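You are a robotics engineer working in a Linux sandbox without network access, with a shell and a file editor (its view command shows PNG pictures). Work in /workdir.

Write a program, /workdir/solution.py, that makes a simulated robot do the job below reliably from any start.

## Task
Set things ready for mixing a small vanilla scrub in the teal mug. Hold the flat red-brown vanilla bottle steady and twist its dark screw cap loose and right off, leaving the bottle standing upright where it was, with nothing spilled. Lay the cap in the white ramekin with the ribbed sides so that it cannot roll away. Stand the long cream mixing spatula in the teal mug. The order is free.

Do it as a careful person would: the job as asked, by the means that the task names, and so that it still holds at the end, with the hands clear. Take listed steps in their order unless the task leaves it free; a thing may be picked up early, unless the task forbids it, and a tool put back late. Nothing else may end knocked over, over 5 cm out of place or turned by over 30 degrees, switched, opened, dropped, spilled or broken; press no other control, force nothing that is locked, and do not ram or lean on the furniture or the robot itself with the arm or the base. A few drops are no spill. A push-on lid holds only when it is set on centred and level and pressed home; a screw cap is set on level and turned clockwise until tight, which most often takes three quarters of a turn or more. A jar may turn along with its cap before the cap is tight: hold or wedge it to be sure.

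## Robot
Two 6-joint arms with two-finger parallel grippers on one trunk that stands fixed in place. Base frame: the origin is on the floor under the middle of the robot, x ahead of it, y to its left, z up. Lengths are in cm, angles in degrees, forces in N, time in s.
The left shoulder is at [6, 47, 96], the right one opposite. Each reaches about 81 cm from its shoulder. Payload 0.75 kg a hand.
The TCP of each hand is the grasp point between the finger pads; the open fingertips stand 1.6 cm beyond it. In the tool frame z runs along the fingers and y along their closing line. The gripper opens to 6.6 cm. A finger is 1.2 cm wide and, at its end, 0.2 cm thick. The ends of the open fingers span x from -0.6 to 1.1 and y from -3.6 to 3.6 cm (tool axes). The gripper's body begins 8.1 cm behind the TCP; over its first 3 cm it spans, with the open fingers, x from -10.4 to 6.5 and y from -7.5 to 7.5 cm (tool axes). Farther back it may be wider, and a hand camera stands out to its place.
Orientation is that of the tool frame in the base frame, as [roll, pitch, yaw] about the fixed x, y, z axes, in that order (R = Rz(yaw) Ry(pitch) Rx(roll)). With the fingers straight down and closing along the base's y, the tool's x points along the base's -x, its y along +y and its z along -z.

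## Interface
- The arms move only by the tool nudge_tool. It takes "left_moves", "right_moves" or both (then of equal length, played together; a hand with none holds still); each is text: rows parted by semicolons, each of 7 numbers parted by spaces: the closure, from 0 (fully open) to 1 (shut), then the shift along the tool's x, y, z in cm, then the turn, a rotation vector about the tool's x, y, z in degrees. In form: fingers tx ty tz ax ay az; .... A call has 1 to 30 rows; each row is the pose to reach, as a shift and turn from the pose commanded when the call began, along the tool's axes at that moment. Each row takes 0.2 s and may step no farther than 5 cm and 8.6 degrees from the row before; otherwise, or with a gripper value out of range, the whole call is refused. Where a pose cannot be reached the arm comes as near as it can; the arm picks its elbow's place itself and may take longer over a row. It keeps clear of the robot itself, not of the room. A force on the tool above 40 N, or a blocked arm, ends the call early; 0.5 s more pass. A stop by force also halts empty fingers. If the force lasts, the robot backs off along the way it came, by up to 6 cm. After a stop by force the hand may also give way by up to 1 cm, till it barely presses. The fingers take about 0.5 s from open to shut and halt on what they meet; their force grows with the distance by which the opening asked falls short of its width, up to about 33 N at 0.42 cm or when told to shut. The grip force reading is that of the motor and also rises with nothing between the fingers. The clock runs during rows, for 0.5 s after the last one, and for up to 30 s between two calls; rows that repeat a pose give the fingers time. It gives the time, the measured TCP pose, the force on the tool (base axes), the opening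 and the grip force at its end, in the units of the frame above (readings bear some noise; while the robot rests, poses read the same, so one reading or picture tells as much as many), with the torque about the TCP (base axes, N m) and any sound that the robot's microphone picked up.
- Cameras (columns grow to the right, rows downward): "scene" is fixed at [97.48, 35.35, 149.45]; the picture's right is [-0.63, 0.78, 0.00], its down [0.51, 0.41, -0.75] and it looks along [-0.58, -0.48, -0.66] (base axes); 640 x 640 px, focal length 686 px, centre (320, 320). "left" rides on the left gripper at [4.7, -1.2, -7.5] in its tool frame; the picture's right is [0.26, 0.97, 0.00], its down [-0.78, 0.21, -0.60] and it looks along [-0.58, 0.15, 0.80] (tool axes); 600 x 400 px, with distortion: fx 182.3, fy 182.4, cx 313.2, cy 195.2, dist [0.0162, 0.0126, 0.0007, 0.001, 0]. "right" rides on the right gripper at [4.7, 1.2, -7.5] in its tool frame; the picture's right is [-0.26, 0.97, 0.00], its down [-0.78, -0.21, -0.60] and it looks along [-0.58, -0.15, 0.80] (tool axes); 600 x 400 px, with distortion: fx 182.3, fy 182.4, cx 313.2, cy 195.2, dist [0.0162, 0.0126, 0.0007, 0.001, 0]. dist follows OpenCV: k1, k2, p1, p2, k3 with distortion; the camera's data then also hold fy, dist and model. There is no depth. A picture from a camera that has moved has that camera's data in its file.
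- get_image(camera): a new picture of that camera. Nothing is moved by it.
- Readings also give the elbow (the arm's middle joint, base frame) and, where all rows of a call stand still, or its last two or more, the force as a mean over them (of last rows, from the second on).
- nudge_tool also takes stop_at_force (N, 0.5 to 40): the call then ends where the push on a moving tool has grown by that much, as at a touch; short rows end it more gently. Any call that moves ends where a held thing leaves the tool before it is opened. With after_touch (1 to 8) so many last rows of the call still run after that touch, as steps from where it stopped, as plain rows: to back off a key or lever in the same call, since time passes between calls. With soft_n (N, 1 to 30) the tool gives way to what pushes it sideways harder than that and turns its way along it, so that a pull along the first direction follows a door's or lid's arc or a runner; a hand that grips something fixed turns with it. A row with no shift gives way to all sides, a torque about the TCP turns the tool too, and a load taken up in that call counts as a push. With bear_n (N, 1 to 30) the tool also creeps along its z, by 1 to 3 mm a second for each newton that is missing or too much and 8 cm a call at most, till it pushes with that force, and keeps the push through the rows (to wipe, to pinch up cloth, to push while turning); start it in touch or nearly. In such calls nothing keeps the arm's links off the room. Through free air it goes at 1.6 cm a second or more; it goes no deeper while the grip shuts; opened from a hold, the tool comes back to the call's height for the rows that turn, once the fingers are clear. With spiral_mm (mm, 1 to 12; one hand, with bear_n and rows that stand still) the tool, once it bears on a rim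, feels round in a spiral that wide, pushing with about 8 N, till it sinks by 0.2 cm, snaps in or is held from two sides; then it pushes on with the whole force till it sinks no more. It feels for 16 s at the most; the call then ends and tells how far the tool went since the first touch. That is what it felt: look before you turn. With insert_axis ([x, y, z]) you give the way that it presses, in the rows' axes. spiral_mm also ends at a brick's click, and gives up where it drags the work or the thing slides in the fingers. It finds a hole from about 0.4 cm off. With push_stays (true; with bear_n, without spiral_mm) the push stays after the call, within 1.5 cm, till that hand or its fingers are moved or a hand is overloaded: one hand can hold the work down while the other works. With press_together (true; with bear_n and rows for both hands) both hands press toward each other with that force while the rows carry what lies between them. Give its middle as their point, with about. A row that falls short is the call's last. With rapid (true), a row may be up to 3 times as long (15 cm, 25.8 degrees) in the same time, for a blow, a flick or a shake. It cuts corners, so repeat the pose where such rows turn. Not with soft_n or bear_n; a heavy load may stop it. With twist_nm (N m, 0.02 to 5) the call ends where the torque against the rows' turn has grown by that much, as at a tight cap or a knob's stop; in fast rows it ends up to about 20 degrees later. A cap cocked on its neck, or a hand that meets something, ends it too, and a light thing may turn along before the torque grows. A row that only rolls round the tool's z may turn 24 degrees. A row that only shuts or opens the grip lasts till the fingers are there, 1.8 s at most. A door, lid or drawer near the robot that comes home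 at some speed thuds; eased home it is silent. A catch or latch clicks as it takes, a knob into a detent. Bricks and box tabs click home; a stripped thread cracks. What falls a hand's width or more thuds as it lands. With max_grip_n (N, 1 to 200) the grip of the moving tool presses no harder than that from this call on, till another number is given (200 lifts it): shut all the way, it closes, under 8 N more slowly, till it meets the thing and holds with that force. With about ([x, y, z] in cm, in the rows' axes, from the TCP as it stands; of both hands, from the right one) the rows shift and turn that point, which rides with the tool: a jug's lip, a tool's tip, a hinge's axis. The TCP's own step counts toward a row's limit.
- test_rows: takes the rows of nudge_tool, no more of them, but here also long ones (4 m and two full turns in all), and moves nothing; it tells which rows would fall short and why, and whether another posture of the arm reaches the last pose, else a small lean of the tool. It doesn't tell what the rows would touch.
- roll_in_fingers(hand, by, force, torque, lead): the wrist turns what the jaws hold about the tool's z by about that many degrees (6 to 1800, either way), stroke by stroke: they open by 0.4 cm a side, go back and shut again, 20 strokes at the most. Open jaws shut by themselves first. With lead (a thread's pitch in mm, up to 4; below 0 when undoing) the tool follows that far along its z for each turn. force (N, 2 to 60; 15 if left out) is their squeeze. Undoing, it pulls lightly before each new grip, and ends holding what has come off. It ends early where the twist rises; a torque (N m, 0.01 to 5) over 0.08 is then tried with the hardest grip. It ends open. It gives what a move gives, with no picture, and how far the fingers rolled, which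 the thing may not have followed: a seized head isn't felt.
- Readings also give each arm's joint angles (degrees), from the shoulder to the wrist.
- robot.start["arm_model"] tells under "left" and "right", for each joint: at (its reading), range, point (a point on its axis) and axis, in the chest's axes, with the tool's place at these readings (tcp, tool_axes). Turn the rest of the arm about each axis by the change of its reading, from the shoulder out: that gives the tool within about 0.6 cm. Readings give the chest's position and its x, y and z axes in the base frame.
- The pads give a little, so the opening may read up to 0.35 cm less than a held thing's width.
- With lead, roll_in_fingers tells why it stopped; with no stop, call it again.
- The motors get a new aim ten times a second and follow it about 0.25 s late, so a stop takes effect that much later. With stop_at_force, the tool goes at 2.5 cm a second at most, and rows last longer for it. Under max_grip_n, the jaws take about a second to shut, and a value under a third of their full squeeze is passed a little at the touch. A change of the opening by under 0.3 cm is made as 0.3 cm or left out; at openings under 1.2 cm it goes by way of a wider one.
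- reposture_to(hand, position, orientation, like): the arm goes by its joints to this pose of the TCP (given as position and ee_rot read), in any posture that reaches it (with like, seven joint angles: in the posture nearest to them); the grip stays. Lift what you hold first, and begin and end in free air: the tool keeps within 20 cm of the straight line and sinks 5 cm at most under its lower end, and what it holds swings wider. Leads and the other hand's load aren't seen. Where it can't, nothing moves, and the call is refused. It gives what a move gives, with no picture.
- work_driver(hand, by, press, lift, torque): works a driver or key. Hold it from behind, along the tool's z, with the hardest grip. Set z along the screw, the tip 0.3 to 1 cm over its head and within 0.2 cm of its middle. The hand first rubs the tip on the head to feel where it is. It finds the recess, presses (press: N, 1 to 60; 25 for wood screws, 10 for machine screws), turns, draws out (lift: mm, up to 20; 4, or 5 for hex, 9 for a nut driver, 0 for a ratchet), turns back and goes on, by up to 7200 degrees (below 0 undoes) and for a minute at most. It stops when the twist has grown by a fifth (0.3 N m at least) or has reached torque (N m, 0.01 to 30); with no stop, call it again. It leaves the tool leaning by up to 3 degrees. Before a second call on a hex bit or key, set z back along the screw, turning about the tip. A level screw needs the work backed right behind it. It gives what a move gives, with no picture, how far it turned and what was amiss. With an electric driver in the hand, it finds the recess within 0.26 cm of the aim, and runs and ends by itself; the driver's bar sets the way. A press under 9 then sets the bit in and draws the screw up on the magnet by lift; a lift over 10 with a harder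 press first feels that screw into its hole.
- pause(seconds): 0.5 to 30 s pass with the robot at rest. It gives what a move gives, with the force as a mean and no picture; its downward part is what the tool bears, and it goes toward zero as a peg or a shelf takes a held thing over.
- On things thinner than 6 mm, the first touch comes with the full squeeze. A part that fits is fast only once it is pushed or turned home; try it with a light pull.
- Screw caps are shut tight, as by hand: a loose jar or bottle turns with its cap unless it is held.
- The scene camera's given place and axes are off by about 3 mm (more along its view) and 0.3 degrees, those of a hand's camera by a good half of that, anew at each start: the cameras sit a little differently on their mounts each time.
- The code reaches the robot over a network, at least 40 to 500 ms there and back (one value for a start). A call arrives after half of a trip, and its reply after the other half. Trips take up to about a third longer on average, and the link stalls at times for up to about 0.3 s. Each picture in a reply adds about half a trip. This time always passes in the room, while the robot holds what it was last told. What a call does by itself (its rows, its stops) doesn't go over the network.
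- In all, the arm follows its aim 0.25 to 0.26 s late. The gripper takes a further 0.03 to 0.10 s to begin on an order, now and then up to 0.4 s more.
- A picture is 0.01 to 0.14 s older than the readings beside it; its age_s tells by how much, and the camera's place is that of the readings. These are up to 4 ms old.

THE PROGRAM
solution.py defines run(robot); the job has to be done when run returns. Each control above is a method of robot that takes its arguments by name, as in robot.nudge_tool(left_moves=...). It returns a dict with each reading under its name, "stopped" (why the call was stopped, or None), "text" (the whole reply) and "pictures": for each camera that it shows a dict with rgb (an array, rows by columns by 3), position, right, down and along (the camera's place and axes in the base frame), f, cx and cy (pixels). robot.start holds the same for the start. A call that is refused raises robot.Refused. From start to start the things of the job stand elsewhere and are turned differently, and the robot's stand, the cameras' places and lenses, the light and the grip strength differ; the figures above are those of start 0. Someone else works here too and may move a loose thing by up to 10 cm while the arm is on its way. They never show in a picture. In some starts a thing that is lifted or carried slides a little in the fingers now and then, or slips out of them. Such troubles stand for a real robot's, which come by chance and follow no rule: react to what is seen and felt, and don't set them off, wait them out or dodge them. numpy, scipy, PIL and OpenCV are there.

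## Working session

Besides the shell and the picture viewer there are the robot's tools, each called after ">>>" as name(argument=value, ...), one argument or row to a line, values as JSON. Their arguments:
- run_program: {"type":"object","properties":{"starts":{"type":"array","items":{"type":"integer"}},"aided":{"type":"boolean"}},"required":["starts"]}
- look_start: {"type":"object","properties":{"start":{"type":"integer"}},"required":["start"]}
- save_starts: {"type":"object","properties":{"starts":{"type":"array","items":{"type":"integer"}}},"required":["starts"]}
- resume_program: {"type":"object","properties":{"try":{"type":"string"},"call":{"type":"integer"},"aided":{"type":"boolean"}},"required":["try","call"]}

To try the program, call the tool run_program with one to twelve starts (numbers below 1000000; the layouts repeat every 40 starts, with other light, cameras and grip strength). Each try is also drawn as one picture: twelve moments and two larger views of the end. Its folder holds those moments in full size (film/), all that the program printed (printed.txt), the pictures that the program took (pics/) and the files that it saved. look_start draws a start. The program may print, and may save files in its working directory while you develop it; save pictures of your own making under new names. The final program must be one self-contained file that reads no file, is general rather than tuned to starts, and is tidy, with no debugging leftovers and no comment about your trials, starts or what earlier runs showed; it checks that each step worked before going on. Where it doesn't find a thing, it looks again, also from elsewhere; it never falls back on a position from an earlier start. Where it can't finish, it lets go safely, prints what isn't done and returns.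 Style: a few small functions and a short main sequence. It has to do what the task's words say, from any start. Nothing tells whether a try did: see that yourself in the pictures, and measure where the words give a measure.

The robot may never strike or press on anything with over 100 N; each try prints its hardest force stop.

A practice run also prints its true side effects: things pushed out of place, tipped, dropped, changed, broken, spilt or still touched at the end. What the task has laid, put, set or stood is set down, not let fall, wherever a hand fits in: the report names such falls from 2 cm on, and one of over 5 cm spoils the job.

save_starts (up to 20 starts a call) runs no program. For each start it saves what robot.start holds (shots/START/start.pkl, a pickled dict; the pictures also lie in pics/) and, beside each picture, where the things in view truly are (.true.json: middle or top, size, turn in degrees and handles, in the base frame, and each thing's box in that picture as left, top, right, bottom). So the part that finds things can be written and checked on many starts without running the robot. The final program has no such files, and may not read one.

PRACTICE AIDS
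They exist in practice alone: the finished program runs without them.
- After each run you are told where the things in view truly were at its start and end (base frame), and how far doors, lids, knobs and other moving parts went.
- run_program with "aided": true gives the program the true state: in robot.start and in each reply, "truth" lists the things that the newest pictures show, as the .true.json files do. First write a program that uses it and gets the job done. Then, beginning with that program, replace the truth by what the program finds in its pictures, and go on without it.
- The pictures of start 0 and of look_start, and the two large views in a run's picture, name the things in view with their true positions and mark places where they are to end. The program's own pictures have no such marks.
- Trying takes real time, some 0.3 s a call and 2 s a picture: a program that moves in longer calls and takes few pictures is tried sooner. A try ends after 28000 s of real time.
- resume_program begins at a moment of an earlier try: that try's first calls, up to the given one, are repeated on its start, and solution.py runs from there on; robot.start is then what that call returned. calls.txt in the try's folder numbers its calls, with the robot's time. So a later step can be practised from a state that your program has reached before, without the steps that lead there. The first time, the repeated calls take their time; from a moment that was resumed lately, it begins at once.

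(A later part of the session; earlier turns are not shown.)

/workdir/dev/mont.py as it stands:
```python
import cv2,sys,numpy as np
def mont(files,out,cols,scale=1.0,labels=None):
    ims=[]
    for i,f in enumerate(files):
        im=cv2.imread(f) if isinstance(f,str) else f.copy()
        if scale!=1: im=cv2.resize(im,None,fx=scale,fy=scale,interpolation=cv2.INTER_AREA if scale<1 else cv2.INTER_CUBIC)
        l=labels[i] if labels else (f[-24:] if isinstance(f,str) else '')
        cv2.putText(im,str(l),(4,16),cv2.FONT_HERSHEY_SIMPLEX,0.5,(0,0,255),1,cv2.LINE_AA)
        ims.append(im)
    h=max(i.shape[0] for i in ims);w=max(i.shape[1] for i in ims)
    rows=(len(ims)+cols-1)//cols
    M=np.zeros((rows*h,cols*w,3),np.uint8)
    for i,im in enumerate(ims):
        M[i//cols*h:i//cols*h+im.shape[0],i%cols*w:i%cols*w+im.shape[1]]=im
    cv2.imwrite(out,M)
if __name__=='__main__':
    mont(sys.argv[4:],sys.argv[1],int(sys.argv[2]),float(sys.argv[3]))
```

```bash
cd /workdir && sed -n 1340,1760p solution.py
```

```text
    bench.travel(arm, path[0])


def touch_down(arm, pose):
    """Lower the fingertips to a pose and on, till the table holds them back."""
    with contextlib.suppress(Stopped):
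        for depth in (.6, 1, 1.4):
            arm.glide(pose.moved(-depth * UP), .4)
            if arm.tool().p[2] - pose.p[2] + depth > .3:
                return


def draw_along(arm, goal):
    """Slide the fingertips over the table to a pose; a stop by force takes the push off them."""
    for _ in range(2):
        with contextlib.suppress(Stopped):
            arm.glide(goal.moved((arm.tool().p - goal.p) * UP), .4)
            return touch_down(arm, arm.tool().moved(.25 * UP))
    raise Trouble(f"the {arm.side} hand sticks on the table")


def take(bench, arm, thing, grasp):
    """Shut the fingers on a thing, having looked on the way that it is still there."""
    come_up(bench, arm, grasp, reach(bench, arm, thing, grasp)[1])
    bench.check()
    flat = grasp.pose.p[2] < 2.5
    for back, within in ((APPROACH / 2, .4), (.5 * flat, .15)):
        bench.look(arm, thing)
        arm.settle((thing.pose @ grasp.pose).back(back), within=within)
    bench.look(arm, thing)
    if flat:
        touch_down(arm, thing.pose @ grasp.pose)
        if grasp.then:
            draw_along(arm, thing.pose @ grasp.then)
    else:
        arm.settle(thing.pose @ grasp.pose)
    arm.grip(0)
    if abs(arm.opening - grasp.width) > .75:
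        raise Trouble(f"the {arm.side} hand missed the {thing.shape}")
    arm.load, arm.grasp = thing, replace(grasp.square or grasp, width=arm.opening)


def still_held(arm):
    if arm.opening < .6:
        raise Trouble(f"the {arm.load.shape} slipped out of the {arm.side} hand")


def lift(arm, height, pace=1.5):
    """Raise a hand by up to some height, as far as its arm reaches without being stretched."""
    for rise in np.arange(height, .9, -1):
        path = arm.line_to(arm.tool().moved(rise * UP), pace)
        if path and (rise <= 3 or path[-1][2] > min(arm.q[2], 40)):
            return arm.follow(path)


def set_down(arm, goal):
    """Lower what a hand holds till the table bears it or the fingertips; the fingers stay shut."""
    at = goal @ arm.grasp.pose
    lowest = max(-.3, TABLE - .1 - at.place(FINGER)[:, 2].min())
    with contextlib.suppress(Stopped):
        for height in lowest + np.array([1.5, .7, 0]):
            before = arm.tool().p[2] - at.p[2]
            arm.glide(at.moved(height * UP), .4)
            if arm.tool().p[2] - at.p[2] > max(height + .6, before - .3):
                break
    arm.relax()
    still_held(arm)
    arm.load.pose = on_table(*arm.load.pose.p[:2], bearing(arm.load.pose.R[:, 0]))
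    arm.load, arm.grasp = None, replace(arm.grasp, pose=arm.load.pose.inverse() @ arm.tool())


def let_go(bench, arm, opening, retreats=BACKWARD):
    """Open a hand and draw it away on a straight line: the first clear one of some (back, up) steps."""
    arm.load = None
    arm.relax()
    arm.grip(opening)
    ways = []
    for rank, (back, rise) in enumerate(retreats):
        goal = arm.tool().back(back).moved(rise * UP)
        if path := arm.line_to(goal, 1):
            ways.append((.8 * rank + 7 * np.exp(-bench.rooms(arm, path, leeway=ON_TABLE)).mean(), goal))
    if not ways:
        raise Trouble(f"the {arm.side} hand cannot draw back")
    arm.glide(ranked(ways)[0][1])


def swung(bench, arm):
    """Check on a held thing, and tell if it now hangs otherwise in the fingers than was thought."""
    still_held(arm)
    if arm.load.shape != "spatula":
        return False
    pose = hanging([bench.picture(camera) for camera in ("scene", *SIDE)], arm.load, arm.tool())
    if pose:
        arm.load.pose = pose
        arm.grasp = replace(arm.grasp, pose=pose.inverse() @ arm.tool(), square=arm.grasp.square or arm.grasp)
    return bool(pose)


def lay_aside(bench, arm, site=None):
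    """Lay a flat thing on a site, or on any free one, with its drooping end first."""
    thing, level = arm.load, arm.grasp.square or arm.grasp
    places = [(0, site)] if site else sites(bench, thing, range(-180, 180, 30), 4)

    def appraise(place):
        cost, path = reach(bench, arm, thing, level, place)
        at = place @ level.pose
        hangs, lies = (bulk_balls(thing.shape, at @ grasp.pose.inverse())[:, :3] for grasp in (arm.grasp, level))
        above = at.moved((lies - hangs)[hangs[:, 2].argmin()] + 3 * UP)
        found = arm.postures(above, path[-1]) if cost < np.inf else []
        return (cost, (place, found[0])) if found else (np.inf, None)

    plan = cheapest(places, appraise)[1]
    if not plan:
        raise bench.no_way(f"lay the {thing.shape} down")
    bench.travel(arm, plan[1])
    arm.grasp = level
    set_down(arm, plan[0])
    let_go(bench, arm, level.opening)
    bench.rest()


def watch(bench, arm, vessel):
    """Make sure that a vessel is still in its place, by the first camera that has it in sight."""
    seen = vessel in bench.check()
    if not seen and arm.partner in bench.free_arms():
        seen = in_sight(bench.uncovered(bench.look(arm.partner, vessel), vessel), vessel)
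    bench.look(arm, None if seen else vessel)


def stow(bench, arm, at, over):
    """Carry a held thing over its vessel and, if it still hangs as planned, lower it in and leave it."""
    name = arm.load.shape
    vessel = bench.things[VESSELS[name]]
    within = at.moved(-vessel.pose.p)
    bench.tried.add(name)
    bench.travel(arm, over)
    if swung(bench, arm):
        return
    for height, pace in ((SHAPES[vessel.shape].bulk[3], 1.5), (2, 1)):
        watch(bench, arm, vessel)
        arm.settle(within.moved(vessel.pose.p + height * UP), pace, within=.25)
    bench.check()
    bench.look(arm)
    arm.glide(within.moved(vessel.pose.p), .4)
    still_held(arm)
    let_go(bench, arm, arm.grasp.width + (1.6 if name == "spatula" else .6), UPWARD)
    arm.grip(WIDEST)
    del bench.things[name]
    bench.stowed.add(name)
    views = [bench.look(arm)]
    bench.rest()
    views.append(bench.picture("scene"))
    if not bench.in_vessel(itertools.chain(views, bench.tour(vessel.pose.p)), name):
        bench.stowed.remove(name)
        raise Trouble(f"the {name} is not seen in the {vessel.shape}")
    bench.rest()


def put_in(bench, name):
    """Bring a thing into its vessel, by way of the table and the other hand if need be."""
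    for _ in range(7):
        if name in bench.stowed:
            return
        thing = bench.things[name]
        arm = bench.carrying(thing)
        if not arm:
            cost, plan = plan_stowing(bench, thing)
            if cost > 3 * AWKWARD and (way := plan_making_way(bench, thing, cost)):
                move_bottle(bench, *way)
                continue
            if not plan:
                break
            arm, grasp = plan
            take(bench, arm, thing, grasp)
            lift(arm, 12)
        swung(bench, arm)
        cost, plan = stowing(bench, arm, thing, arm.grasp.pose)
        extra, detour = relay(bench, thing, [(0, arm, arm.grasp, None)]) if cost > AWKWARD else (np.inf, None)
        if plan and cost <= extra:
            stow(bench, arm, *plan)
        else:
            lay_aside(bench, arm, detour and detour[-1])
    raise bench.no_way(f"bring the {name} to the {VESSELS[name]}")


# ---------------------------------------------------------------- the bottle

def carry_low(bench, arm, goal):
    """Move the upright bottle to another place, close over the table."""
    height = low_carry(bench, arm, arm.load, arm.grasp, arm.q, goal)[1]
    if not height:
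        raise bench.no_way("carry the bottle")
    arm.settle(arm.tool().moved(height * UP), .5, within=.4)
    still_held(arm)
    arm.glide((goal @ arm.grasp.pose).moved(height * UP), .8)
    still_held(arm)
    set_down(arm, goal)


def move_bottle(bench, arm, grasp, site, keep_hold=False):
    """Take the bottle and stand it on a site, which may be its own."""
    bottle = bench.things["bottle"]
    stays = site is bottle.pose
    take(bench, arm, bottle, grasp)
    bench.home = bench.home or bottle.pose
    if not stays:
        carry_low(bench, arm, site)
    arm.load = None
    if not keep_hold:
        let_go(bench, arm, grasp.opening)
        bench.rest()


def hold_bottle(bench, bottle):
    """Take hold of the bottle where it stands or, if the hands cannot both work there, close by."""
    for _ in range(3):
        holder, grasp, site, ready = plan_uncapping(bench, bottle)
        move_bottle(bench, holder, grasp, site, ready)
        if ready:
            return holder
    raise bench.no_way("hold the bottle and turn its cap")


def press_down(holder, bottle):
    """Keep the held bottle on the table, so that it cannot tilt in the fingers."""
    holder.glide((bottle.pose @ holder.grasp.pose).moved(-.6 * UP), .3)


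def bottle_level(bench, holder):
    """The height of the held bottle's foot, wherever it has slid in the fingers."""
    bottle = Thing("bottle", holder.tool() @ holder.grasp.pose.inverse())
    return bottle.pose.p[2] + foot_height(bench.picture(holder.side), bottle)


def gives_way(bench, arm):
    """Pull lightly at the cap, and tell if it rises without the bottle; if not, stand that on the table again."""
    holder, start = arm.partner, arm.tool()
    before = start.p[2] - bottle_level(bench, holder)
    with contextlib.suppress(Stopped):
        arm.glide(start.moved(1.4 * UP), .35)
    parted = arm.tool().p[2] - bottle_level(bench, holder) - before
    if parted > .55:
        return True
    for hand in (arm, holder):
        hand.relax()
    holder.grip(holder.opening + .8)
    arm.glide(start, .4)
    holder.grip(0)
    return False


def twist_off(bench, arm, bottle, grasp):
    """Turn the cap stroke by stroke till it comes away in the fingers."""
    holder = arm.partner
    for _ in range(24):
        drift = (holder.tool().p - bottle.pose.place(holder.grasp.pose.p)) * [1, 1, 0]
        start = Pose(bottle.pose.p + drift + (grasp.pose.p[2] + min(bench.unscrewed / 1200, .3)) * UP, grasp.pose.R)
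        arm.settle(start, 2.5, within=.2)
        arm.grip(0)
        if bench.unscrewed > LEAST_TURN and 1.4 < arm.opening < BARE_NECK:
            bench.cap_is_off()
        if not BARE_NECK <= arm.opening < 2.55:
            raise Trouble(f"the {arm.side} hand missed the cap")
        arm.glide(arm.tool().moved(0, STROKE * UP), 2.5)
        bench.unscrewed += STROKE
        if bench.unscrewed > LEAST_TURN and gives_way(bench, arm):
            return
        arm.grip(3.8)
        if bench.unscrewed > LEAST_TURN:
            press_down(holder, bottle)
    raise Trouble("the cap does not come off")


def come_to_cap(bench, holder, bottle):
    """Bring the free hand up to the cap of the held bottle; gives its grasp."""
    twists = picks(bench, bottle, TWISTS, on_table(*bottle.pose.p[:2]), [holder.partner])
    plan = twister(twists, holder, holder.balls())[1]
    if not plan:
        raise bench.no_way("turn the cap")
    arm, grasp, path = plan
    come_up(bench, arm, grasp, path)
    for back in (APPROACH / 2, 1.5):
        bench.look(arm)
        arm.settle((on_table(*bottle.pose.p[:2]) @ grasp.pose).back(back), within=.3)
    bench.look(arm)
    return grasp


def lift_cap(bench, arm, grasp):
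    """Raise the loose cap clear of the bottle's neck."""
    cap = Thing("cap", Pose(arm.tool().p - (grasp.pose.p[2] - CAP_SEAT) * UP, np.eye(3)))
    held = replace(grasp, pose=cap.pose.inverse() @ arm.tool(), then=None)
    lift(arm, 2.5, .5)
    if arm.opening < BARE_NECK:
        raise Trouble(f"the cap slipped out of the {arm.side} hand")
    arm.load, arm.grasp, bench.things["cap"] = cap, held, cap
    bench.cap_is_off()


def uncap(bench):
    """Hold the bottle with one hand and take its cap off with the other; the first lets go if it is in the way."""
    bottle = bench.things["bottle"]
    if bottle.shape != "capped bottle":
        return
    holder = hold_bottle(bench, bottle)
    press_down(holder, bottle)
    arm, grasp = holder.partner, come_to_cap(bench, holder, bottle)
    twist_off(bench, arm, bottle, grasp)
    lift_cap(bench, arm, grasp)
    beside = gaps([bench.things["ramekin"]], holder.balls()[:, :3]).min() < 5
    if beside or stowing(bench, arm, arm.load, arm.grasp.pose)[0] > AWKWARD:
        bench.rest()
        release_bottle(bench)


def out_of_place(bench):
    offset = bench.things["bottle"].pose.offset_to(bench.home) if bench.home else np.zeros(6)
    return np.linalg.norm(offset / [1, 1, 1, 9, 9, 9]) > 2


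def release_bottle(bench):
    """Let the holding hand go of the bottle: where the bottle was found, if that hand gets there."""
    bottle = bench.things["bottle"]
    for arm in filter(Arm.steadies, bench.arms.values()):
        if out_of_place(bench) and low_carry(bench, arm, bottle, arm.grasp, arm.q, bench.home)[1]:
            arm.load = bottle
            carry_low(bench, arm, bench.home)
        let_go(bench, arm, arm.grasp.opening)
    bench.rest()


def put_back(bench):
    """Leave the bottle standing where it was found."""
    bottle = bench.things["bottle"]
    release_bottle(bench)
    if out_of_place(bench):
        plan = carrier(bench, bottle, bottle_picks(bench, bottle) + picks(bench, bottle, HOLDS), bench.home)[1]
        if not plan:
            raise bench.no_way("put the bottle back")
        move_bottle(bench, *plan, bench.home)


# ---------------------------------------------------------------- the job

ATTEMPTS = 7


def back_off(bench):
    """After a trouble: free the hands of all but a safely held cap or spatula, and raise them."""
    bench.setbacks[bench.last_grasp] += 1
    bench.surveyed = False
    for arm in sorted(bench.arms.values(), key=lambda arm: -arm.tool().p[2]):
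        with contextlib.suppress(Trouble, bench.robot.Refused):
            if arm.load:
                arm.grip(0)
            if arm.load and arm.opening < .6:
                bench.forget(arm.load)
                arm.load = None
            if arm.load and arm.load.shape in VESSELS:
                lift(arm, np.clip(TABLE + 27 - arm.tool().p[2], 0, 12))
            elif arm.tool().p[2] < TABLE + 20:
                if arm.load:
                    set_down(arm, on_table(*arm.load.pose.p[:2], bearing(arm.load.pose.R[:, 0])))
                let_go(bench, arm, max(arm.opening + 1.5, 3.6))
            if not arm.load:
                arm.grip(WIDEST)


def persist(bench, job):
    """Do a job; after a trouble, look round anew and go on from what is found. Tells if it got done."""
    for attempt in range(ATTEMPTS):
        try:
            if not bench.surveyed:
                bench.survey(spread=1 + attempt % 3 / 2)
            job(bench)
            return True
        except (Trouble, bench.robot.Refused) as trouble:
            print(f"Trouble: {trouble}")
            back_off(bench)
    return False


def give_up(bench, name):
    """Lay down what the hands still hold, put the bottle back, and say what is not done."""
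    for arm in bench.arms.values():
        with contextlib.suppress(Trouble, bench.robot.Refused):
            if arm.load:
                lay_aside(bench, arm)
    with contextlib.suppress(Trouble, bench.robot.Refused):
        if "bottle" in bench.things:
            put_back(bench)
    bench.shapes.pop(name, None)
    if name in bench.stowed:
        print("Not done: the bottle or a vessel may be out of its place.")
    else:
        print(f"Not done: the {name} is not in the {VESSELS[name]}.")


def lay_cap(bench):
    uncap(bench)
    put_in(bench, "cap")
    put_back(bench)


def stand_spatula(bench):
    put_in(bench, "spatula")
    put_back(bench)
    bench.check()


def run(robot):
    bench = Bench(robot)
    for name, job in (("cap", lay_cap), ("spatula", stand_spatula)):
        if persist(bench, job):
            print(f"Done: the {name} is in the {VESSELS[name]}.")
        else:
            give_up(bench, name)
```

```bash
cd /workdir && cmp solution.py final_v2.py && md5sum solution.py && ls runs | tail -3
```

```text
9d8aa13488bfebf01ca8acfb86b24f23  solution.py
042_start239
042_start279
042_start319
```

>>> run_program(
  starts=[439,428,432,417,429,400,411,435],
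)

```text
start 439: the program ran to its end; ended at 498 s after 264 calls; force stops 1, the hardest at 40 N; side effects: none; picture: runs/043_start439/film.png
truly, at the start (base frame, cm): vanilla extract bottle middle [51.5, 11.3, 81.1], turned -77.0 degrees; vanilla cap middle [51.5, 11.3, 85.8], turned -77.0 degrees; table ramekin top [32.8, 13.6, 76.8], turned 50.0 degrees; mixing spatula middle [63.3, 18.6, 76.2], turned 43.0 degrees; mug middle [53.6, -9.0, 80.7], turned 78.0 degrees; lid middle [48.8, 31.1, 83.4], turned -25.0 degrees; eucalyptus oil bottle middle [48.8, 31.1, 80.0], turned -25.0 degrees; ramekin middle [32.8, 13.6, 78.3], turned 50.0 degrees; gift jar lid middle [60.5, 25.1, 81.1], turned -45.0 degrees; gift jar lid middle [57.6, 38.5, 81.1], turned -5.0 degrees; small gift jar middle [60.5, 25.1, 78.8], turned -45.0 degrees; small gift jar middle [57.6, 38.5, 78.8], turned -5.0 degrees
truly, at the end (base frame, cm): vanilla extract bottle middle [51.6, 11.3, 81.1], turned -77.0 degrees; vanilla cap middle [32.8, 14.1, 77.5], turned -151.0 degrees; mixing spatula middle [51.3, -10.1, 83.9], turned -16.0 degrees; mug middle [53.6, -9.0, 80.7], turned 78.0 degrees; lid middle [48.8, 31.1, 83.4], turned -25.0 degrees; eucalyptus oil bottle middle [48.8, 31.1, 80.0], turned -25.0 degrees; ramekin middle [32.9, 13.7, 78.3], turned 51.0 degrees; gift jar lid middle [57.6, 38.5, 81.1], turned -5.0 degrees; gift jar lid middle [60.5, 25.1, 81.1], turned -45.0 degrees; small gift jar middle [57.6, 38.5, 78.8], turned -5.0 degrees; small gift jar middle [60.5, 25.1, 78.8], turned -45.0 degrees
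Done: the cap is in the ramekin.
Done: the spatula is in the mug.

start 428: the program ran to its end; ended at 694 s after 362 calls; force stops 0; side effects: none; picture: runs/043_start428/film.png
truly, at the start (base frame, cm): vanilla extract bottle middle [51.8, -2.3, 81.1], turned -153.0 degrees; vanilla cap middle [51.8, -2.3, 85.8], turned -153.0 degrees; table ramekin top [38.4, 1.8, 76.8], turned 76.0 degrees; mixing spatula middle [59.2, 9.7, 76.2], turned 45.0 degrees; mug middle [48.2, -14.0, 80.7], turned 153.0 degrees; ramekin middle [38.4, 1.8, 78.3], turned 76.0 degrees; lid middle [55.9, 17.0, 83.4], turned -25.0 degrees; eucalyptus oil bottle middle [55.9, 17.0, 80.0], turned -25.0 degrees; gift jar lid middle [67.5, 11.0, 81.1], turned -45.0 degrees; gift jar lid middle [64.7, 24.4, 81.1], turned -5.0 degrees; small gift jar middle [67.5, 11.0, 78.8], turned -45.0 degrees; small gift jar middle [64.7, 24.4, 78.8], turned -5.0 degrees
truly, at the end (base frame, cm): vanilla extract bottle middle [52.0, -2.4, 81.1], turned -154.0 degrees; vanilla cap middle [39.1, 1.5, 77.5], turned 124.0 degrees; table ramekin top [38.4, 1.7, 76.8], turned 76.0 degrees; mixing spatula middle [55.0, 13.4, 76.9], turned 25.0 degrees; mug middle [48.2, -14.0, 80.7], turned 153.0 degrees; lid middle [55.9, 17.0, 83.4], turned -25.0 degrees; eucalyptus oil bottle middle [55.9, 17.0, 80.0], turned -25.0 degrees; gift jar lid middle [64.7, 24.4, 81.1], turned -5.0 degrees; ramekin middle [38.4, 1.7, 78.3], turned 76.0 degrees; small gift jar middle [64.7, 24.4, 78.8], turned -5.0 degrees
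truly, parts that move: dial turns from 0 (shut) to 355 (open) degrees: 0 at the start, 0 to 0 on the way, 0 at the end
Done: the cap is in the ramekin.
Trouble: the left hand missed the spatula
Trouble: the left arm was stopped: stopped in row 11 (left hand): the held thing left the tool; the commanded pose is now the measured one
Trouble: cannot find the spatula
Trouble: cannot find the spatula
Trouble: cannot find the spatula
Trouble: cannot find the spatula
Trouble: cannot find the spatula
Not done: the spatula is not in the mug.

start 432: the program ran to its end; ended at 446 s after 215 calls; force stops 0; side effects: none; picture: runs/043_start432/film.png
truly, at the start (base frame, cm): vanilla extract bottle middle [48.9, -2.9, 81.1], turned 23.0 degrees; vanilla cap middle [48.9, -2.9, 85.8], turned 23.0 degrees; table ramekin top [41.2, 7.4, 76.8], turned 121.0 degrees; mixing spatula middle [59.2, 9.7, 76.2], turned 45.0 degrees; mug middle [66.8, -22.9, 80.7], turned 170.0 degrees; ramekin middle [41.2, 7.4, 78.3], turned 121.0 degrees; lid middle [55.9, 17.0, 83.4], turned -25.0 degrees; eucalyptus oil bottle middle [55.9, 17.0, 80.0], turned -25.0 degrees
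truly, at the end (base frame, cm): vanilla extract bottle middle [49.0, -2.7, 81.1], turned 23.0 degrees; vanilla cap middle [40.5, 7.5, 77.5], turned 153.0 degrees; table ramekin top [41.2, 7.4, 76.8], turned 121.0 degrees; mixing spatula middle [67.5, -24.9, 83.9], turned 59.0 degrees; mug middle [66.8, -22.9, 80.7], turned 170.0 degrees; lid middle [55.9, 17.0, 83.4], turned -25.0 degrees; ramekin middle [41.2, 7.4, 78.3], turned 121.0 degrees; eucalyptus oil bottle middle [55.9, 17.0, 80.0], turned -25.0 degrees; gift jar lid middle [64.7, 24.4, 81.1], turned -5.0 degrees; small gift jar middle [64.7, 24.4, 78.8], turned -5.0 degrees
truly, parts that move: dial turns from 0 (shut) to 355 (open) degrees: 0 at the start, 0 to 0 on the way, 0 at the end
Done: the cap is in the ramekin.
Done: the spatula is in the mug.

start 417: the program ran to its end; ended at 332 s after 193 calls; force stops 0; side effects: none; picture: runs/043_start417/film.png
truly, at the start (base frame, cm): vanilla extract bottle middle [43.1, -1.6, 81.1], turned 129.0 degrees; vanilla cap middle [43.1, -1.6, 85.8], turned 129.0 degrees; table ramekin top [34.9, 6.2, 76.8], turned 127.0 degrees; mixing spatula middle [50.9, 7.2, 76.2], turned 54.0 degrees; mug middle [61.5, -19.6, 80.7], turned -4.0 degrees; ramekin middle [34.9, 6.2, 78.3], turned 127.0 degrees; lid middle [48.8, 24.0, 83.4], turned -25.0 degrees; eucalyptus oil bottle middle [48.8, 24.0, 80.0], turned -25.0 degrees; gift jar lid middle [60.5, 18.0, 81.1], turned -45.0 degrees; gift jar lid middle [57.6, 31.5, 81.1], turned -5.0 degrees; small gift jar middle [60.5, 18.0, 78.8], turned -45.0 degrees; small gift jar middle [57.6, 31.5, 78.8], turned -5.0 degrees; lid middle [71.8, 13.1, 83.4], turned -60.0 degrees
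truly, at the end (base frame, cm): vanilla extract bottle middle [43.5, -1.2, 81.1], turned 128.0 degrees; vanilla cap middle [34.5, 5.9, 77.5], turned -105.0 degrees; table ramekin top [34.8, 6.2, 76.8], turned 127.0 degrees; mixing spatula middle [60.0, -17.5, 83.9], turned -98.0 degrees; mug middle [61.5, -19.6, 80.7], turned -4.0 degrees; lid middle [48.8, 24.0, 83.4], turned -25.0 degrees; eucalyptus oil bottle middle [48.8, 24.0, 80.0], turned -25.0 degrees; gift jar lid middle [57.6, 31.5, 81.1], turned -5.0 degrees; ramekin middle [34.8, 6.2, 78.3], turned 127.0 degrees; small gift jar middle [57.6, 31.5, 78.8], turned -5.0 degrees; gift jar lid middle [60.5, 18.0, 81.1], turned -45.0 degrees; small gift jar middle [60.5, 18.0, 78.8], turned -45.0 degrees
truly, parts that move: dial turns from 0 (shut) to 355 (open) degrees: 0 at the start, 0 to 0 on the way, 0 at the end
Done: the cap is in the ramekin.
Trouble: the spatula is no longer where it was
Done: the spatula is in the mug.

start 429: the program ran to its end; ended at 878 s after 442 calls; force stops 0; side effects: none; picture: runs/043_start429/film.png
truly, at the start (base frame, cm): vanilla extract bottle middle [48.4, -6.4, 81.1], turned 131.0 degrees; vanilla cap middle [48.4, -6.4, 85.8], turned 131.0 degrees; table ramekin top [40.2, -0.6, 76.8], turned 93.0 degrees; mixing spatula middle [60.1, 3.8, 76.2], turned -71.0 degrees; mug middle [75.1, -21.0, 80.7], turned -74.0 degrees; ramekin middle [40.2, -0.6, 78.3], turned 93.0 degrees; lid middle [55.9, 17.0, 83.4], turned -25.0 degrees; eucalyptus oil bottle middle [55.9, 17.0, 80.0], turned -25.0 degrees
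truly, at the end (base frame, cm): vanilla extract bottle middle [48.5, -6.2, 81.1], turned 129.0 degrees; vanilla cap middle [40.7, -0.7, 77.5], turned -100.0 degrees; table ramekin top [40.2, -0.6, 76.8], turned 93.0 degrees; mixing spatula middle [73.0, -20.5, 83.9], turned 39.0 degrees; mug middle [75.1, -21.0, 80.7], turned -73.0 degrees; lid middle [55.9, 17.0, 83.4], turned -25.0 degrees; eucalyptus oil bottle middle [55.9, 17.0, 80.0], turned -25.0 degrees; gift jar lid middle [64.7, 24.4, 81.1], turned -5.0 degrees; ramekin middle [40.2, -0.6, 78.3], turned 93.0 degrees; small gift jar middle [64.7, 24.4, 78.8], turned -5.0 degrees
truly, parts that move: dial turns from 0 (shut) to 355 (open) degrees: 0 at the start, 0 to 0 on the way, 0 at the end
Done: the cap is in the ramekin.
Trouble: the bottle is no longer where it was
Trouble: the bottle is no longer where it was
Trouble: the bottle is no longer where it was
Trouble: the bottle is no longer where it was
Done: the spatula is in the mug.

start 400: the program ran to its end; ended at 409 s after 236 calls; force stops 1, the hardest at 40 N; side effects: none; picture: runs/043_start400/film.png
truly, at the start (base frame, cm): vanilla extract bottle middle [51.0, -3.7, 81.1], turned 7.0 degrees; vanilla cap middle [51.0, -3.7, 85.8], turned 7.0 degrees; table ramekin top [39.0, 10.3, 76.8], turned 83.0 degrees; mixing spatula middle [49.3, 17.5, 76.2], turned 132.0 degrees; mug middle [67.6, -21.6, 80.7], turned -40.0 degrees; ramekin middle [39.0, 10.3, 78.3], turned 83.0 degrees; lid middle [55.9, 24.0, 83.4], turned -25.0 degrees; eucalyptus oil bottle middle [55.9, 24.0, 80.0], turned -25.0 degrees; gift jar lid middle [67.5, 18.0, 81.1], turned -45.0 degrees; small gift jar middle [67.5, 18.0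, 78.8], turned -45.0 degrees; gift jar lid middle [64.7, 31.5, 81.1], turned -5.0 degrees
truly, at the end (base frame, cm): vanilla extract bottle middle [51.4, -4.1, 81.1], turned 7.0 degrees; vanilla cap middle [39.0, 10.0, 77.5], turned 11.0 degrees; table ramekin top [38.9, 10.1, 76.8], turned 83.0 degrees; mixing spatula middle [64.4, -19.6, 83.9], turned -24.0 degrees; mug middle [67.6, -21.6, 80.7], turned -40.0 degrees; lid middle [55.9, 24.0, 83.4], turned -25.0 degrees; ramekin middle [38.9, 10.1, 78.3], turned 83.0 degrees; eucalyptus oil bottle middle [55.9, 24.0, 80.0], turned -25.0 degrees; gift jar lid middle [64.7, 31.5, 81.1], turned -5.0 degrees; small gift jar middle [64.7, 31.5, 78.8], turned -5.0 degrees
truly, parts that move: dial turns from 0 (shut) to 355 (open) degrees: 0 at the start, 0 to 0 on the way, 0 at the end
Done: the cap is in the ramekin.
Trouble: the spatula is no longer where it was
Done: the spatula is in the mug.

start 411: the program ran to its end; ended at 499 s after 235 calls; force stops 1, the hardest at 55 N; side effects: none; picture: runs/043_start411/film.png
truly, at the start (base frame, cm): vanilla extract bottle middle [46.1, 9.4, 81.1], turned -151.0 degrees; vanilla cap middle [46.1, 9.4, 85.8], turned -151.0 degrees; table ramekin top [25.9, 19.7, 76.8], turned -132.0 degrees; mixing spatula middle [48.7, 15.0, 76.2], turned 0.0 degrees; mug middle [37.7, -5.0, 80.7], turned 9.0 degrees; lid middle [51.5, 22.5, 83.4], turned -70.0 degrees; ramekin middle [25.9, 19.7, 78.3], turned -132.0 degrees; lid middle [60.0, -1.5, 83.4], turned -105.0 degrees; gift jar lid middle [55.5, 10.0, 81.1], turned -90.0 degrees; eucalyptus oil bottle middle [51.5, 22.5, 80.0], turned -70.0 degrees; tea tree oil bottle middle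 [60.0, -1.5, 80.0], turned -105.0 degrees; small gift jar middle [55.5, 10.0, 78.8], turned -90.0 degrees; lid middle [63.5, -8.5, 83.4], turned -80.0 degrees; lavender oil bottle middle [63.5, -8.5, 80.0], turned -80.0 degrees; gift jar lid middle [63.0, 21.5, 81.1], turned -50.0 degrees
truly, at the end (base frame, cm): vanilla extract bottle middle [46.1, 9.4, 81.1], turned -151.0 degrees; vanilla cap middle [26.5, 20.6, 77.5], turned 170.0 degrees; table ramekin top [25.9, 19.7, 76.8], turned -132.0 degrees; mixing spatula middle [37.6, -6.4, 83.9], turned 148.0 degrees; mug middle [37.7, -5.0, 80.7], turned 9.0 degrees; lid middle [51.5, 22.5, 83.4], turned -70.0 degrees; ramekin middle [25.9, 19.7, 78.3], turned -132.0 degrees; eucalyptus oil bottle middle [51.5, 22.5, 80.0], turned -70.0 degrees; gift jar lid middle [55.5, 10.0, 81.1], turned -90.0 degrees; honey bottle middle [61.6, -35.9, 78.8], turned -66.0 degrees; metal screw band middle [58.5, -25.1, 76.8], turned -60.0 degrees; gift jar lid middle [63.0, 21.5, 81.1], turned -50.0 degrees; flat metal lid middle [58.5, -25.2, 76.1], turned -76.0 degrees; quilted glass jar middle [61.1, -44.9, 81.1], turned -90.0 degrees; small gift jar middle [55.5, 10.0, 78.8], turned -90.0 degrees; small gift jar middle [63.0, 21.5, 78.8], turned -50.0 degrees
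truly, parts that move: dial turns from 0 (shut) to 355 (open) degrees: 0 at the start, 0 to 0 on the way, 0 at the end; honey flip lid turns from 0 (shut) to 165 (open) degrees: 0 at the start, 0 to 0 on the way, 0 at the end
Trouble: the cap is no longer where it was
Done: the cap is in the ramekin.
Done: the spatula is in the mug.

start 435: the program ran to its end; ended at 422 s after 232 calls; force stops 0; side effects: none; picture: runs/043_start435/film.png
truly, at the start (base frame, cm): vanilla extract bottle middle [58.6, 3.0, 81.1], turned 101.0 degrees; vanilla cap middle [58.6, 3.0, 85.8], turned 101.0 degrees; table ramekin top [35.8, 15.1, 76.8], turned -163.0 degrees; mixing spatula middle [50.8, 8.9, 76.2], turned 64.0 degrees; mug middle [52.5, -17.6, 80.7], turned -43.0 degrees; lid middle [48.8, 24.0, 83.4], turned -25.0 degrees; ramekin middle [35.8, 15.1, 78.3], turned -163.0 degrees; eucalyptus oil bottle middle [48.8, 24.0, 80.0], turned -25.0 degrees; gift jar lid middle [60.5, 18.0, 81.1], turned -45.0 degrees; gift jar lid middle [57.6, 31.5, 81.1], turned -5.0 degrees; small gift jar middle [60.5, 18.0, 78.8], turned -45.0 degrees; small gift jar middle [57.6, 31.5, 78.8], turned -5.0 degrees; lid middle [71.8, 13.1, 83.4], turned -60.0 degrees; tea tree oil bottle middle [71.8, 13.1, 80.0], turned -60.0 degrees; dial middle [67.2, 42.4, 80.8], turned to 0.0 degrees (shut 0.0, open 355.0)
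truly, at the end (base frame, cm): vanilla extract bottle middle [58.8, 2.8, 81.1], turned 101.0 degrees; vanilla cap middle [35.7, 15.0, 77.5], turned -67.0 degrees; table ramekin top [35.8, 15.1, 76.8], turned -163.0 degrees; mixing spatula middle [52.8, -17.6, 83.9], turned 143.0 degrees; mug middle [52.5, -17.6, 80.7], turned -43.0 degrees; lid middle [48.8, 24.0, 83.4], turned -25.0 degrees; eucalyptus oil bottle middle [48.8, 24.0, 80.0], turned -25.0 degrees; ramekin middle [35.8, 15.1, 78.3], turned -163.0 degrees; gift jar lid middle [57.6, 31.5, 81.1], turned -5.0 degrees; small gift jar middle [57.6, 31.5, 78.8], turned -5.0 degrees; gift jar lid middle [60.5, 18.0, 81.1], turned -45.0 degrees; small gift jar middle [60.5, 18.0, 78.8], turned -45.0 degrees
truly, parts that move: dial turns from 0 (shut) to 355 (open) degrees: 0 at the start, 0 to 0 on the way, 0 at the end
Done: the cap is in the ramekin.
Done: the spatula is in the mug.
```

```bash
cd /workdir && ls runs/043_start428 runs/043_start428/pics | head -150; cat runs/043_start428/printed.txt; cat dev/lg.py; cat dev/sm.py
```

```text
runs/043_start428:
calls.txt
film
film.png
pics
printed.txt
solution.py

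runs/043_start428/pics:
000_left.json
000_left.png
000_right.json
000_right.png
000_scene.json
000_scene.png
006_scene.json
006_scene.png
010_left.json
010_left.png
013_left.json
013_left.png
017_left.json
017_left.png
018_scene.json
018_scene.png
024_right.json
024_right.png
028_right.json
028_right.png
031_right.json
031_right.png
032_scene.json
032_scene.png
041_scene.json
041_scene.png
042_left.json
042_left.png
044_left.json
044_left.png
048_left.json
048_left.png
063_right.json
063_right.png
065_right.json
065_right.png
067_right.json
067_right.png
108_left.json
108_left.png
110_left.json
110_left.png
134_scene.json
134_scene.png
135_right.json
135_right.png
137_scene.json
137_scene.png
138_right.json
138_right.png
140_scene.json
140_scene.png
141_right.json
141_right.png
147_right.json
147_right.png
151_scene.json
151_scene.png
155_scene.json
155_scene.png
156_left.json
156_left.png
158_left.json
158_left.png
160_left.json
160_left.png
176_scene.json
176_scene.png
179_left.json
179_left.png
182_left.json
182_left.png
186_left.json
186_left.png
187_scene.json
187_scene.png
192_right.json
192_right.png
195_right.json
195_right.png
199_right.json
199_right.png
200_scene.json
200_scene.png
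206_scene.json
206_scene.png
207_left.json
207_left.png
209_left.json
209_left.png
213_left.json
213_left.png
228_scene.json
228_scene.png
231_scene.json
231_scene.png
232_left.json
232_left.png
235_scene.json
235_scene.png
236_left.json
236_left.png
239_scene.json
239_scene.png
240_left.json
240_left.png
241_scene.json
241_scene.png
246_scene.json
246_scene.png
247_right.json
247_right.png
250_scene.json
250_scene.png
251_right.json
251_right.png
254_scene.json
254_scene.png
255_right.json
255_right.png
256_scene.json
256_scene.png
262_scene.json
262_scene.png
265_scene.json
265_scene.png
266_left.json
266_left.png
269_scene.json
269_scene.png
270_left.json
270_left.png
273_scene.json
273_scene.png
274_left.json
274_left.png
275_scene.json
275_scene.png
280_scene.json
280_scene.png
281_right.json
Done: the cap is in the ramekin.
Trouble: the left hand missed the spatula
Trouble: the left arm was stopped: stopped in row 11 (left hand): the held thing left the tool; the commanded pose is now the measured one
Trouble: cannot find the spatula
Trouble: cannot find the spatula
Trouble: cannot find the spatula
Trouble: cannot find the spatula
Trouble: cannot find the spatula
Not done: the spatula is not in the mug.
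import sys,glob,pickle,numpy as np
rn=sorted(glob.glob('/workdir/runs/'+sys.argv[1]+'*'))[0];L=pickle.load(open(rn+'/log.pkl','rb'))
a,b=map(int,sys.argv[2].split('-'))
for k in range(a,min(b+1,len(L))):
    n,kw,o=L[k]
    if n=='get_image' or 'refused' in o: print(k,n,kw.get('camera'),o.get('refused',''));continue
    print(k,n[:6],*[x[0] for x in kw if x.endswith('moves')],'t%.0f'%o['time'],*['| %s %s q%s w%.2f'%(h[0],np.round(o[h+'_position'],1).tolist(),np.round(o[h+'_joint angles'])[[0,1,3,4,5,6]].astype(int).tolist(),o[h+'_grip_width']) for h in (sys.argv[3:] or ['left','right'])],o['stopped'] or '')
import sys,glob,cv2
from mont import mont
# sm.py cols scale RUN:idx,idx ...
ims=[];lab=[]
for a in sys.argv[3:]:
    r,ks=a.split(':');r=r.replace('_','_start');rn=glob.glob('/workdir/runs/'+r)[0]
    for k in ks.split(','):
        im=cv2.imread(glob.glob(rn+'/ov_%03d_*'%int(k))[0])
        ims.append(cv2.resize(im,(400,400),interpolation=cv2.INTER_AREA) if im.shape[0]==640 and len(sys.argv[2])<4 else im);lab.append(r[9:]+' '+k)
mont(ims,'/workdir/dev/z.png',int(sys.argv[1]),float(sys.argv[2]),lab)
```

View /workdir/runs/043_start428/film.png

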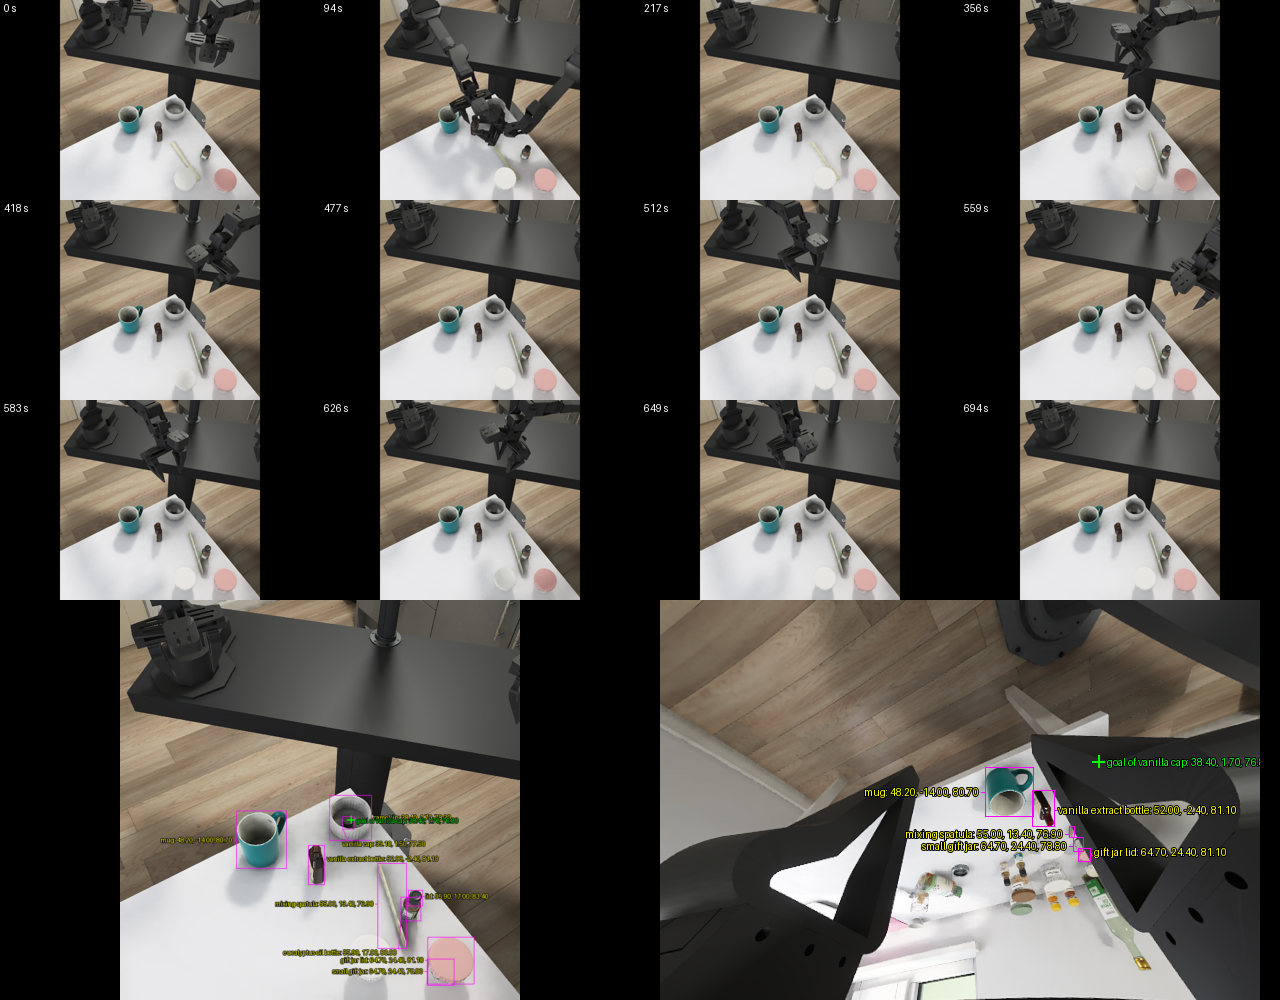

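```bash
cd /workdir && sed -n 148,232p runs/043_start428/calls.txt | cut -c1-260; cat dev/mont.py; ls dev
```

```text
148 256.8 s reposture_to
149 257.0 s get_image
150 263.9 s nudge_tool
151 264.8 s reposture_to
152 264.9 s get_image
153 267.2 s nudge_tool
154 268.1 s reposture_to
155 268.2 s get_image
156 270.7 s nudge_tool
157 271.6 s reposture_to
158 271.8 s get_image
159 272.2 s get_image
160 276.8 s nudge_tool
161 277.6 s reposture_to
162 280.3 s nudge_tool
163 281.2 s reposture_to
164 281.3 s get_image
165 283.4 s nudge_tool
166 284.2 s reposture_to
167 284.4 s get_image
168 287.6 s nudge_tool
169 288.5 s reposture_to
170 288.6 s get_image
171 289.0 s get_image
172 291.9 s nudge_tool
173 292.8 s reposture_to
174 296.4 s nudge_tool
175 301.7 s nudge_tool
176 302.5 s reposture_to
177 302.6 s get_image
178 302.9 s get_image
179 304.8 s nudge_tool
180 305.0 s get_image
181 306.7 s nudge_tool
182 307.8 s nudge_tool
183 308.8 s nudge_tool
184 308.9 s get_image
185 311.0 s nudge_tool
186 317.1 s nudge_tool
187 318.2 s nudge_tool
188 319.2 s nudge_tool
189 322.4 s nudge_tool
190 323.3 s nudge_tool
191 324.1 s nudge_tool
192 325.2 s nudge_tool
193 326.7 s nudge_tool
194 328.6 s nudge_tool
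195 329.6 s nudge_tool
196 333.1 s nudge_tool
197 334.0 s reposture_to
198 334.1 s get_image
199 339.9 s nudge_tool
200 340.8 s reposture_to
201 340.9 s get_image
202 343.5 s get_image
203 346.2 s nudge_tool
204 347.1 s reposture_to
205 347.2 s get_image
206 349.5 s get_image
207 352.5 s nudge_tool
208 353.4 s reposture_to
209 353.5 s get_image
210 355.5 s get_image
211 355.8 s get_image
212 359.9 s nudge_tool
213 360.8 s reposture_to
214 363.2 s nudge_tool
215 364.1 s reposture_to
216 364.3 s get_image
217 366.6 s get_image
218 368.7 s nudge_tool
219 369.6 s reposture_to
220 369.8 s get_image
221 372.0 s get_image
222 375.2 s nudge_tool
223 376.1 s reposture_to
224 376.2 s get_image
225 378.6 s get_image
226 378.9 s get_image
227 381.5 s nudge_tool
228 382.4 s reposture_to
229 405.2 s nudge_tool
230 406.2 s nudge_tool
231 406.3 s get_image
232 412.0 s nudge_tool
import cv2,sys,numpy as np
def mont(files,out,cols,scale=1.0,labels=None):
    ims=[]
    for i,f in enumerate(files):
        im=cv2.imread(f) if isinstance(f,str) else f.copy()
        if scale!=1: im=cv2.resize(im,None,fx=scale,fy=scale,interpolation=cv2.INTER_AREA if scale<1 else cv2.INTER_CUBIC)
        l=labels[i] if labels else (f[-24:] if isinstance(f,str) else '')
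        cv2.putText(im,str(l),(4,16),cv2.FONT_HERSHEY_SIMPLEX,0.5,(0,0,255),1,cv2.LINE_AA)
        ims.append(im)
    h=max(i.shape[0] for i in ims);w=max(i.shape[1] for i in ims)
    rows=(len(ims)+cols-1)//cols
    M=np.zeros((rows*h,cols*w,3),np.uint8)
    for i,im in enumerate(ims):
        M[i//cols*h:i//cols*h+im.shape[0],i%cols*w:i%cols*w+im.shape[1]]=im
    cv2.imwrite(out,M)
if __name__=='__main__':
    mont(sys.argv[4:],sys.argv[1],int(sys.argv[2]),float(sys.argv[3]))
D.pkl
base.py
c1.py
c2.py
c3.py
cal.py
cal2.py
carve.py
carve2.py
cl1.py
dropcap.py
e.py
e1.py
e2.py
e3.py
e4.py
e5.py
e6.py
e7.py
early.py
ed.py
feas.py
feas2.py
fitshape.py
fr.py
g.py
g1.py
h1.py
h2.py
h3.py
h4.py
hb.py
kin.py
kn.py
lag1.py
lag2.py
lag3.py
lag4.py
lag5.py
lg.py
lib.py
lint.py
m0.png
m1.py
m10.png
m12.png
m24.png
m36.png
mk.sh
mont.py
near.py
p1.py
p1a.txt
p1b.txt
p2.py
p3.py
p4.py
p5.py
p6.py
p7.py
p7a.txt
p7b.txt
pa.txt
pb.txt
plat.py
plat2.py
probe_flip.py
q1.py
q2.py
r1.py
replay.py
resnap.py
s1.py
s10.py
s11.py
s9.py
sh.py
sl.py
sm.py
snap.py
src_old
sv.py
t.py
t1.py
t2.py
t3.py
t4.py
t4a.txt
t4b.txt
t5.py
t6.py
t7.py
t8.py
t8.txt
t9.py
top.py
truth.py
v1.py
wrap.py
z.png
z1.png
z2.png
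z2.py
```

```bash
cd /workdir/dev && P=../runs/043_start428/pics; python mont.py z.png 3 1 $P/156_left.png $P/158_left.png $P/160_left.png $P/207_left.png $P/209_left.png $P/213_left.png $P/232_left.png $P/236_left.png $P/240_left.png; python - <<'E'
import cv2,numpy as np
P='/workdir/runs/043_start428/pics/'
ims=[cv2.resize(cv2.imread(P+n+'_scene.png')[330:630,300:600],None,fx=2,fy=2,interpolation=cv2.INTER_CUBIC) for n in ('151','176','228')]
cv2.imwrite('/workdir/dev/z2.png',np.hstack(ims))
E
```

```text
(no output)
```

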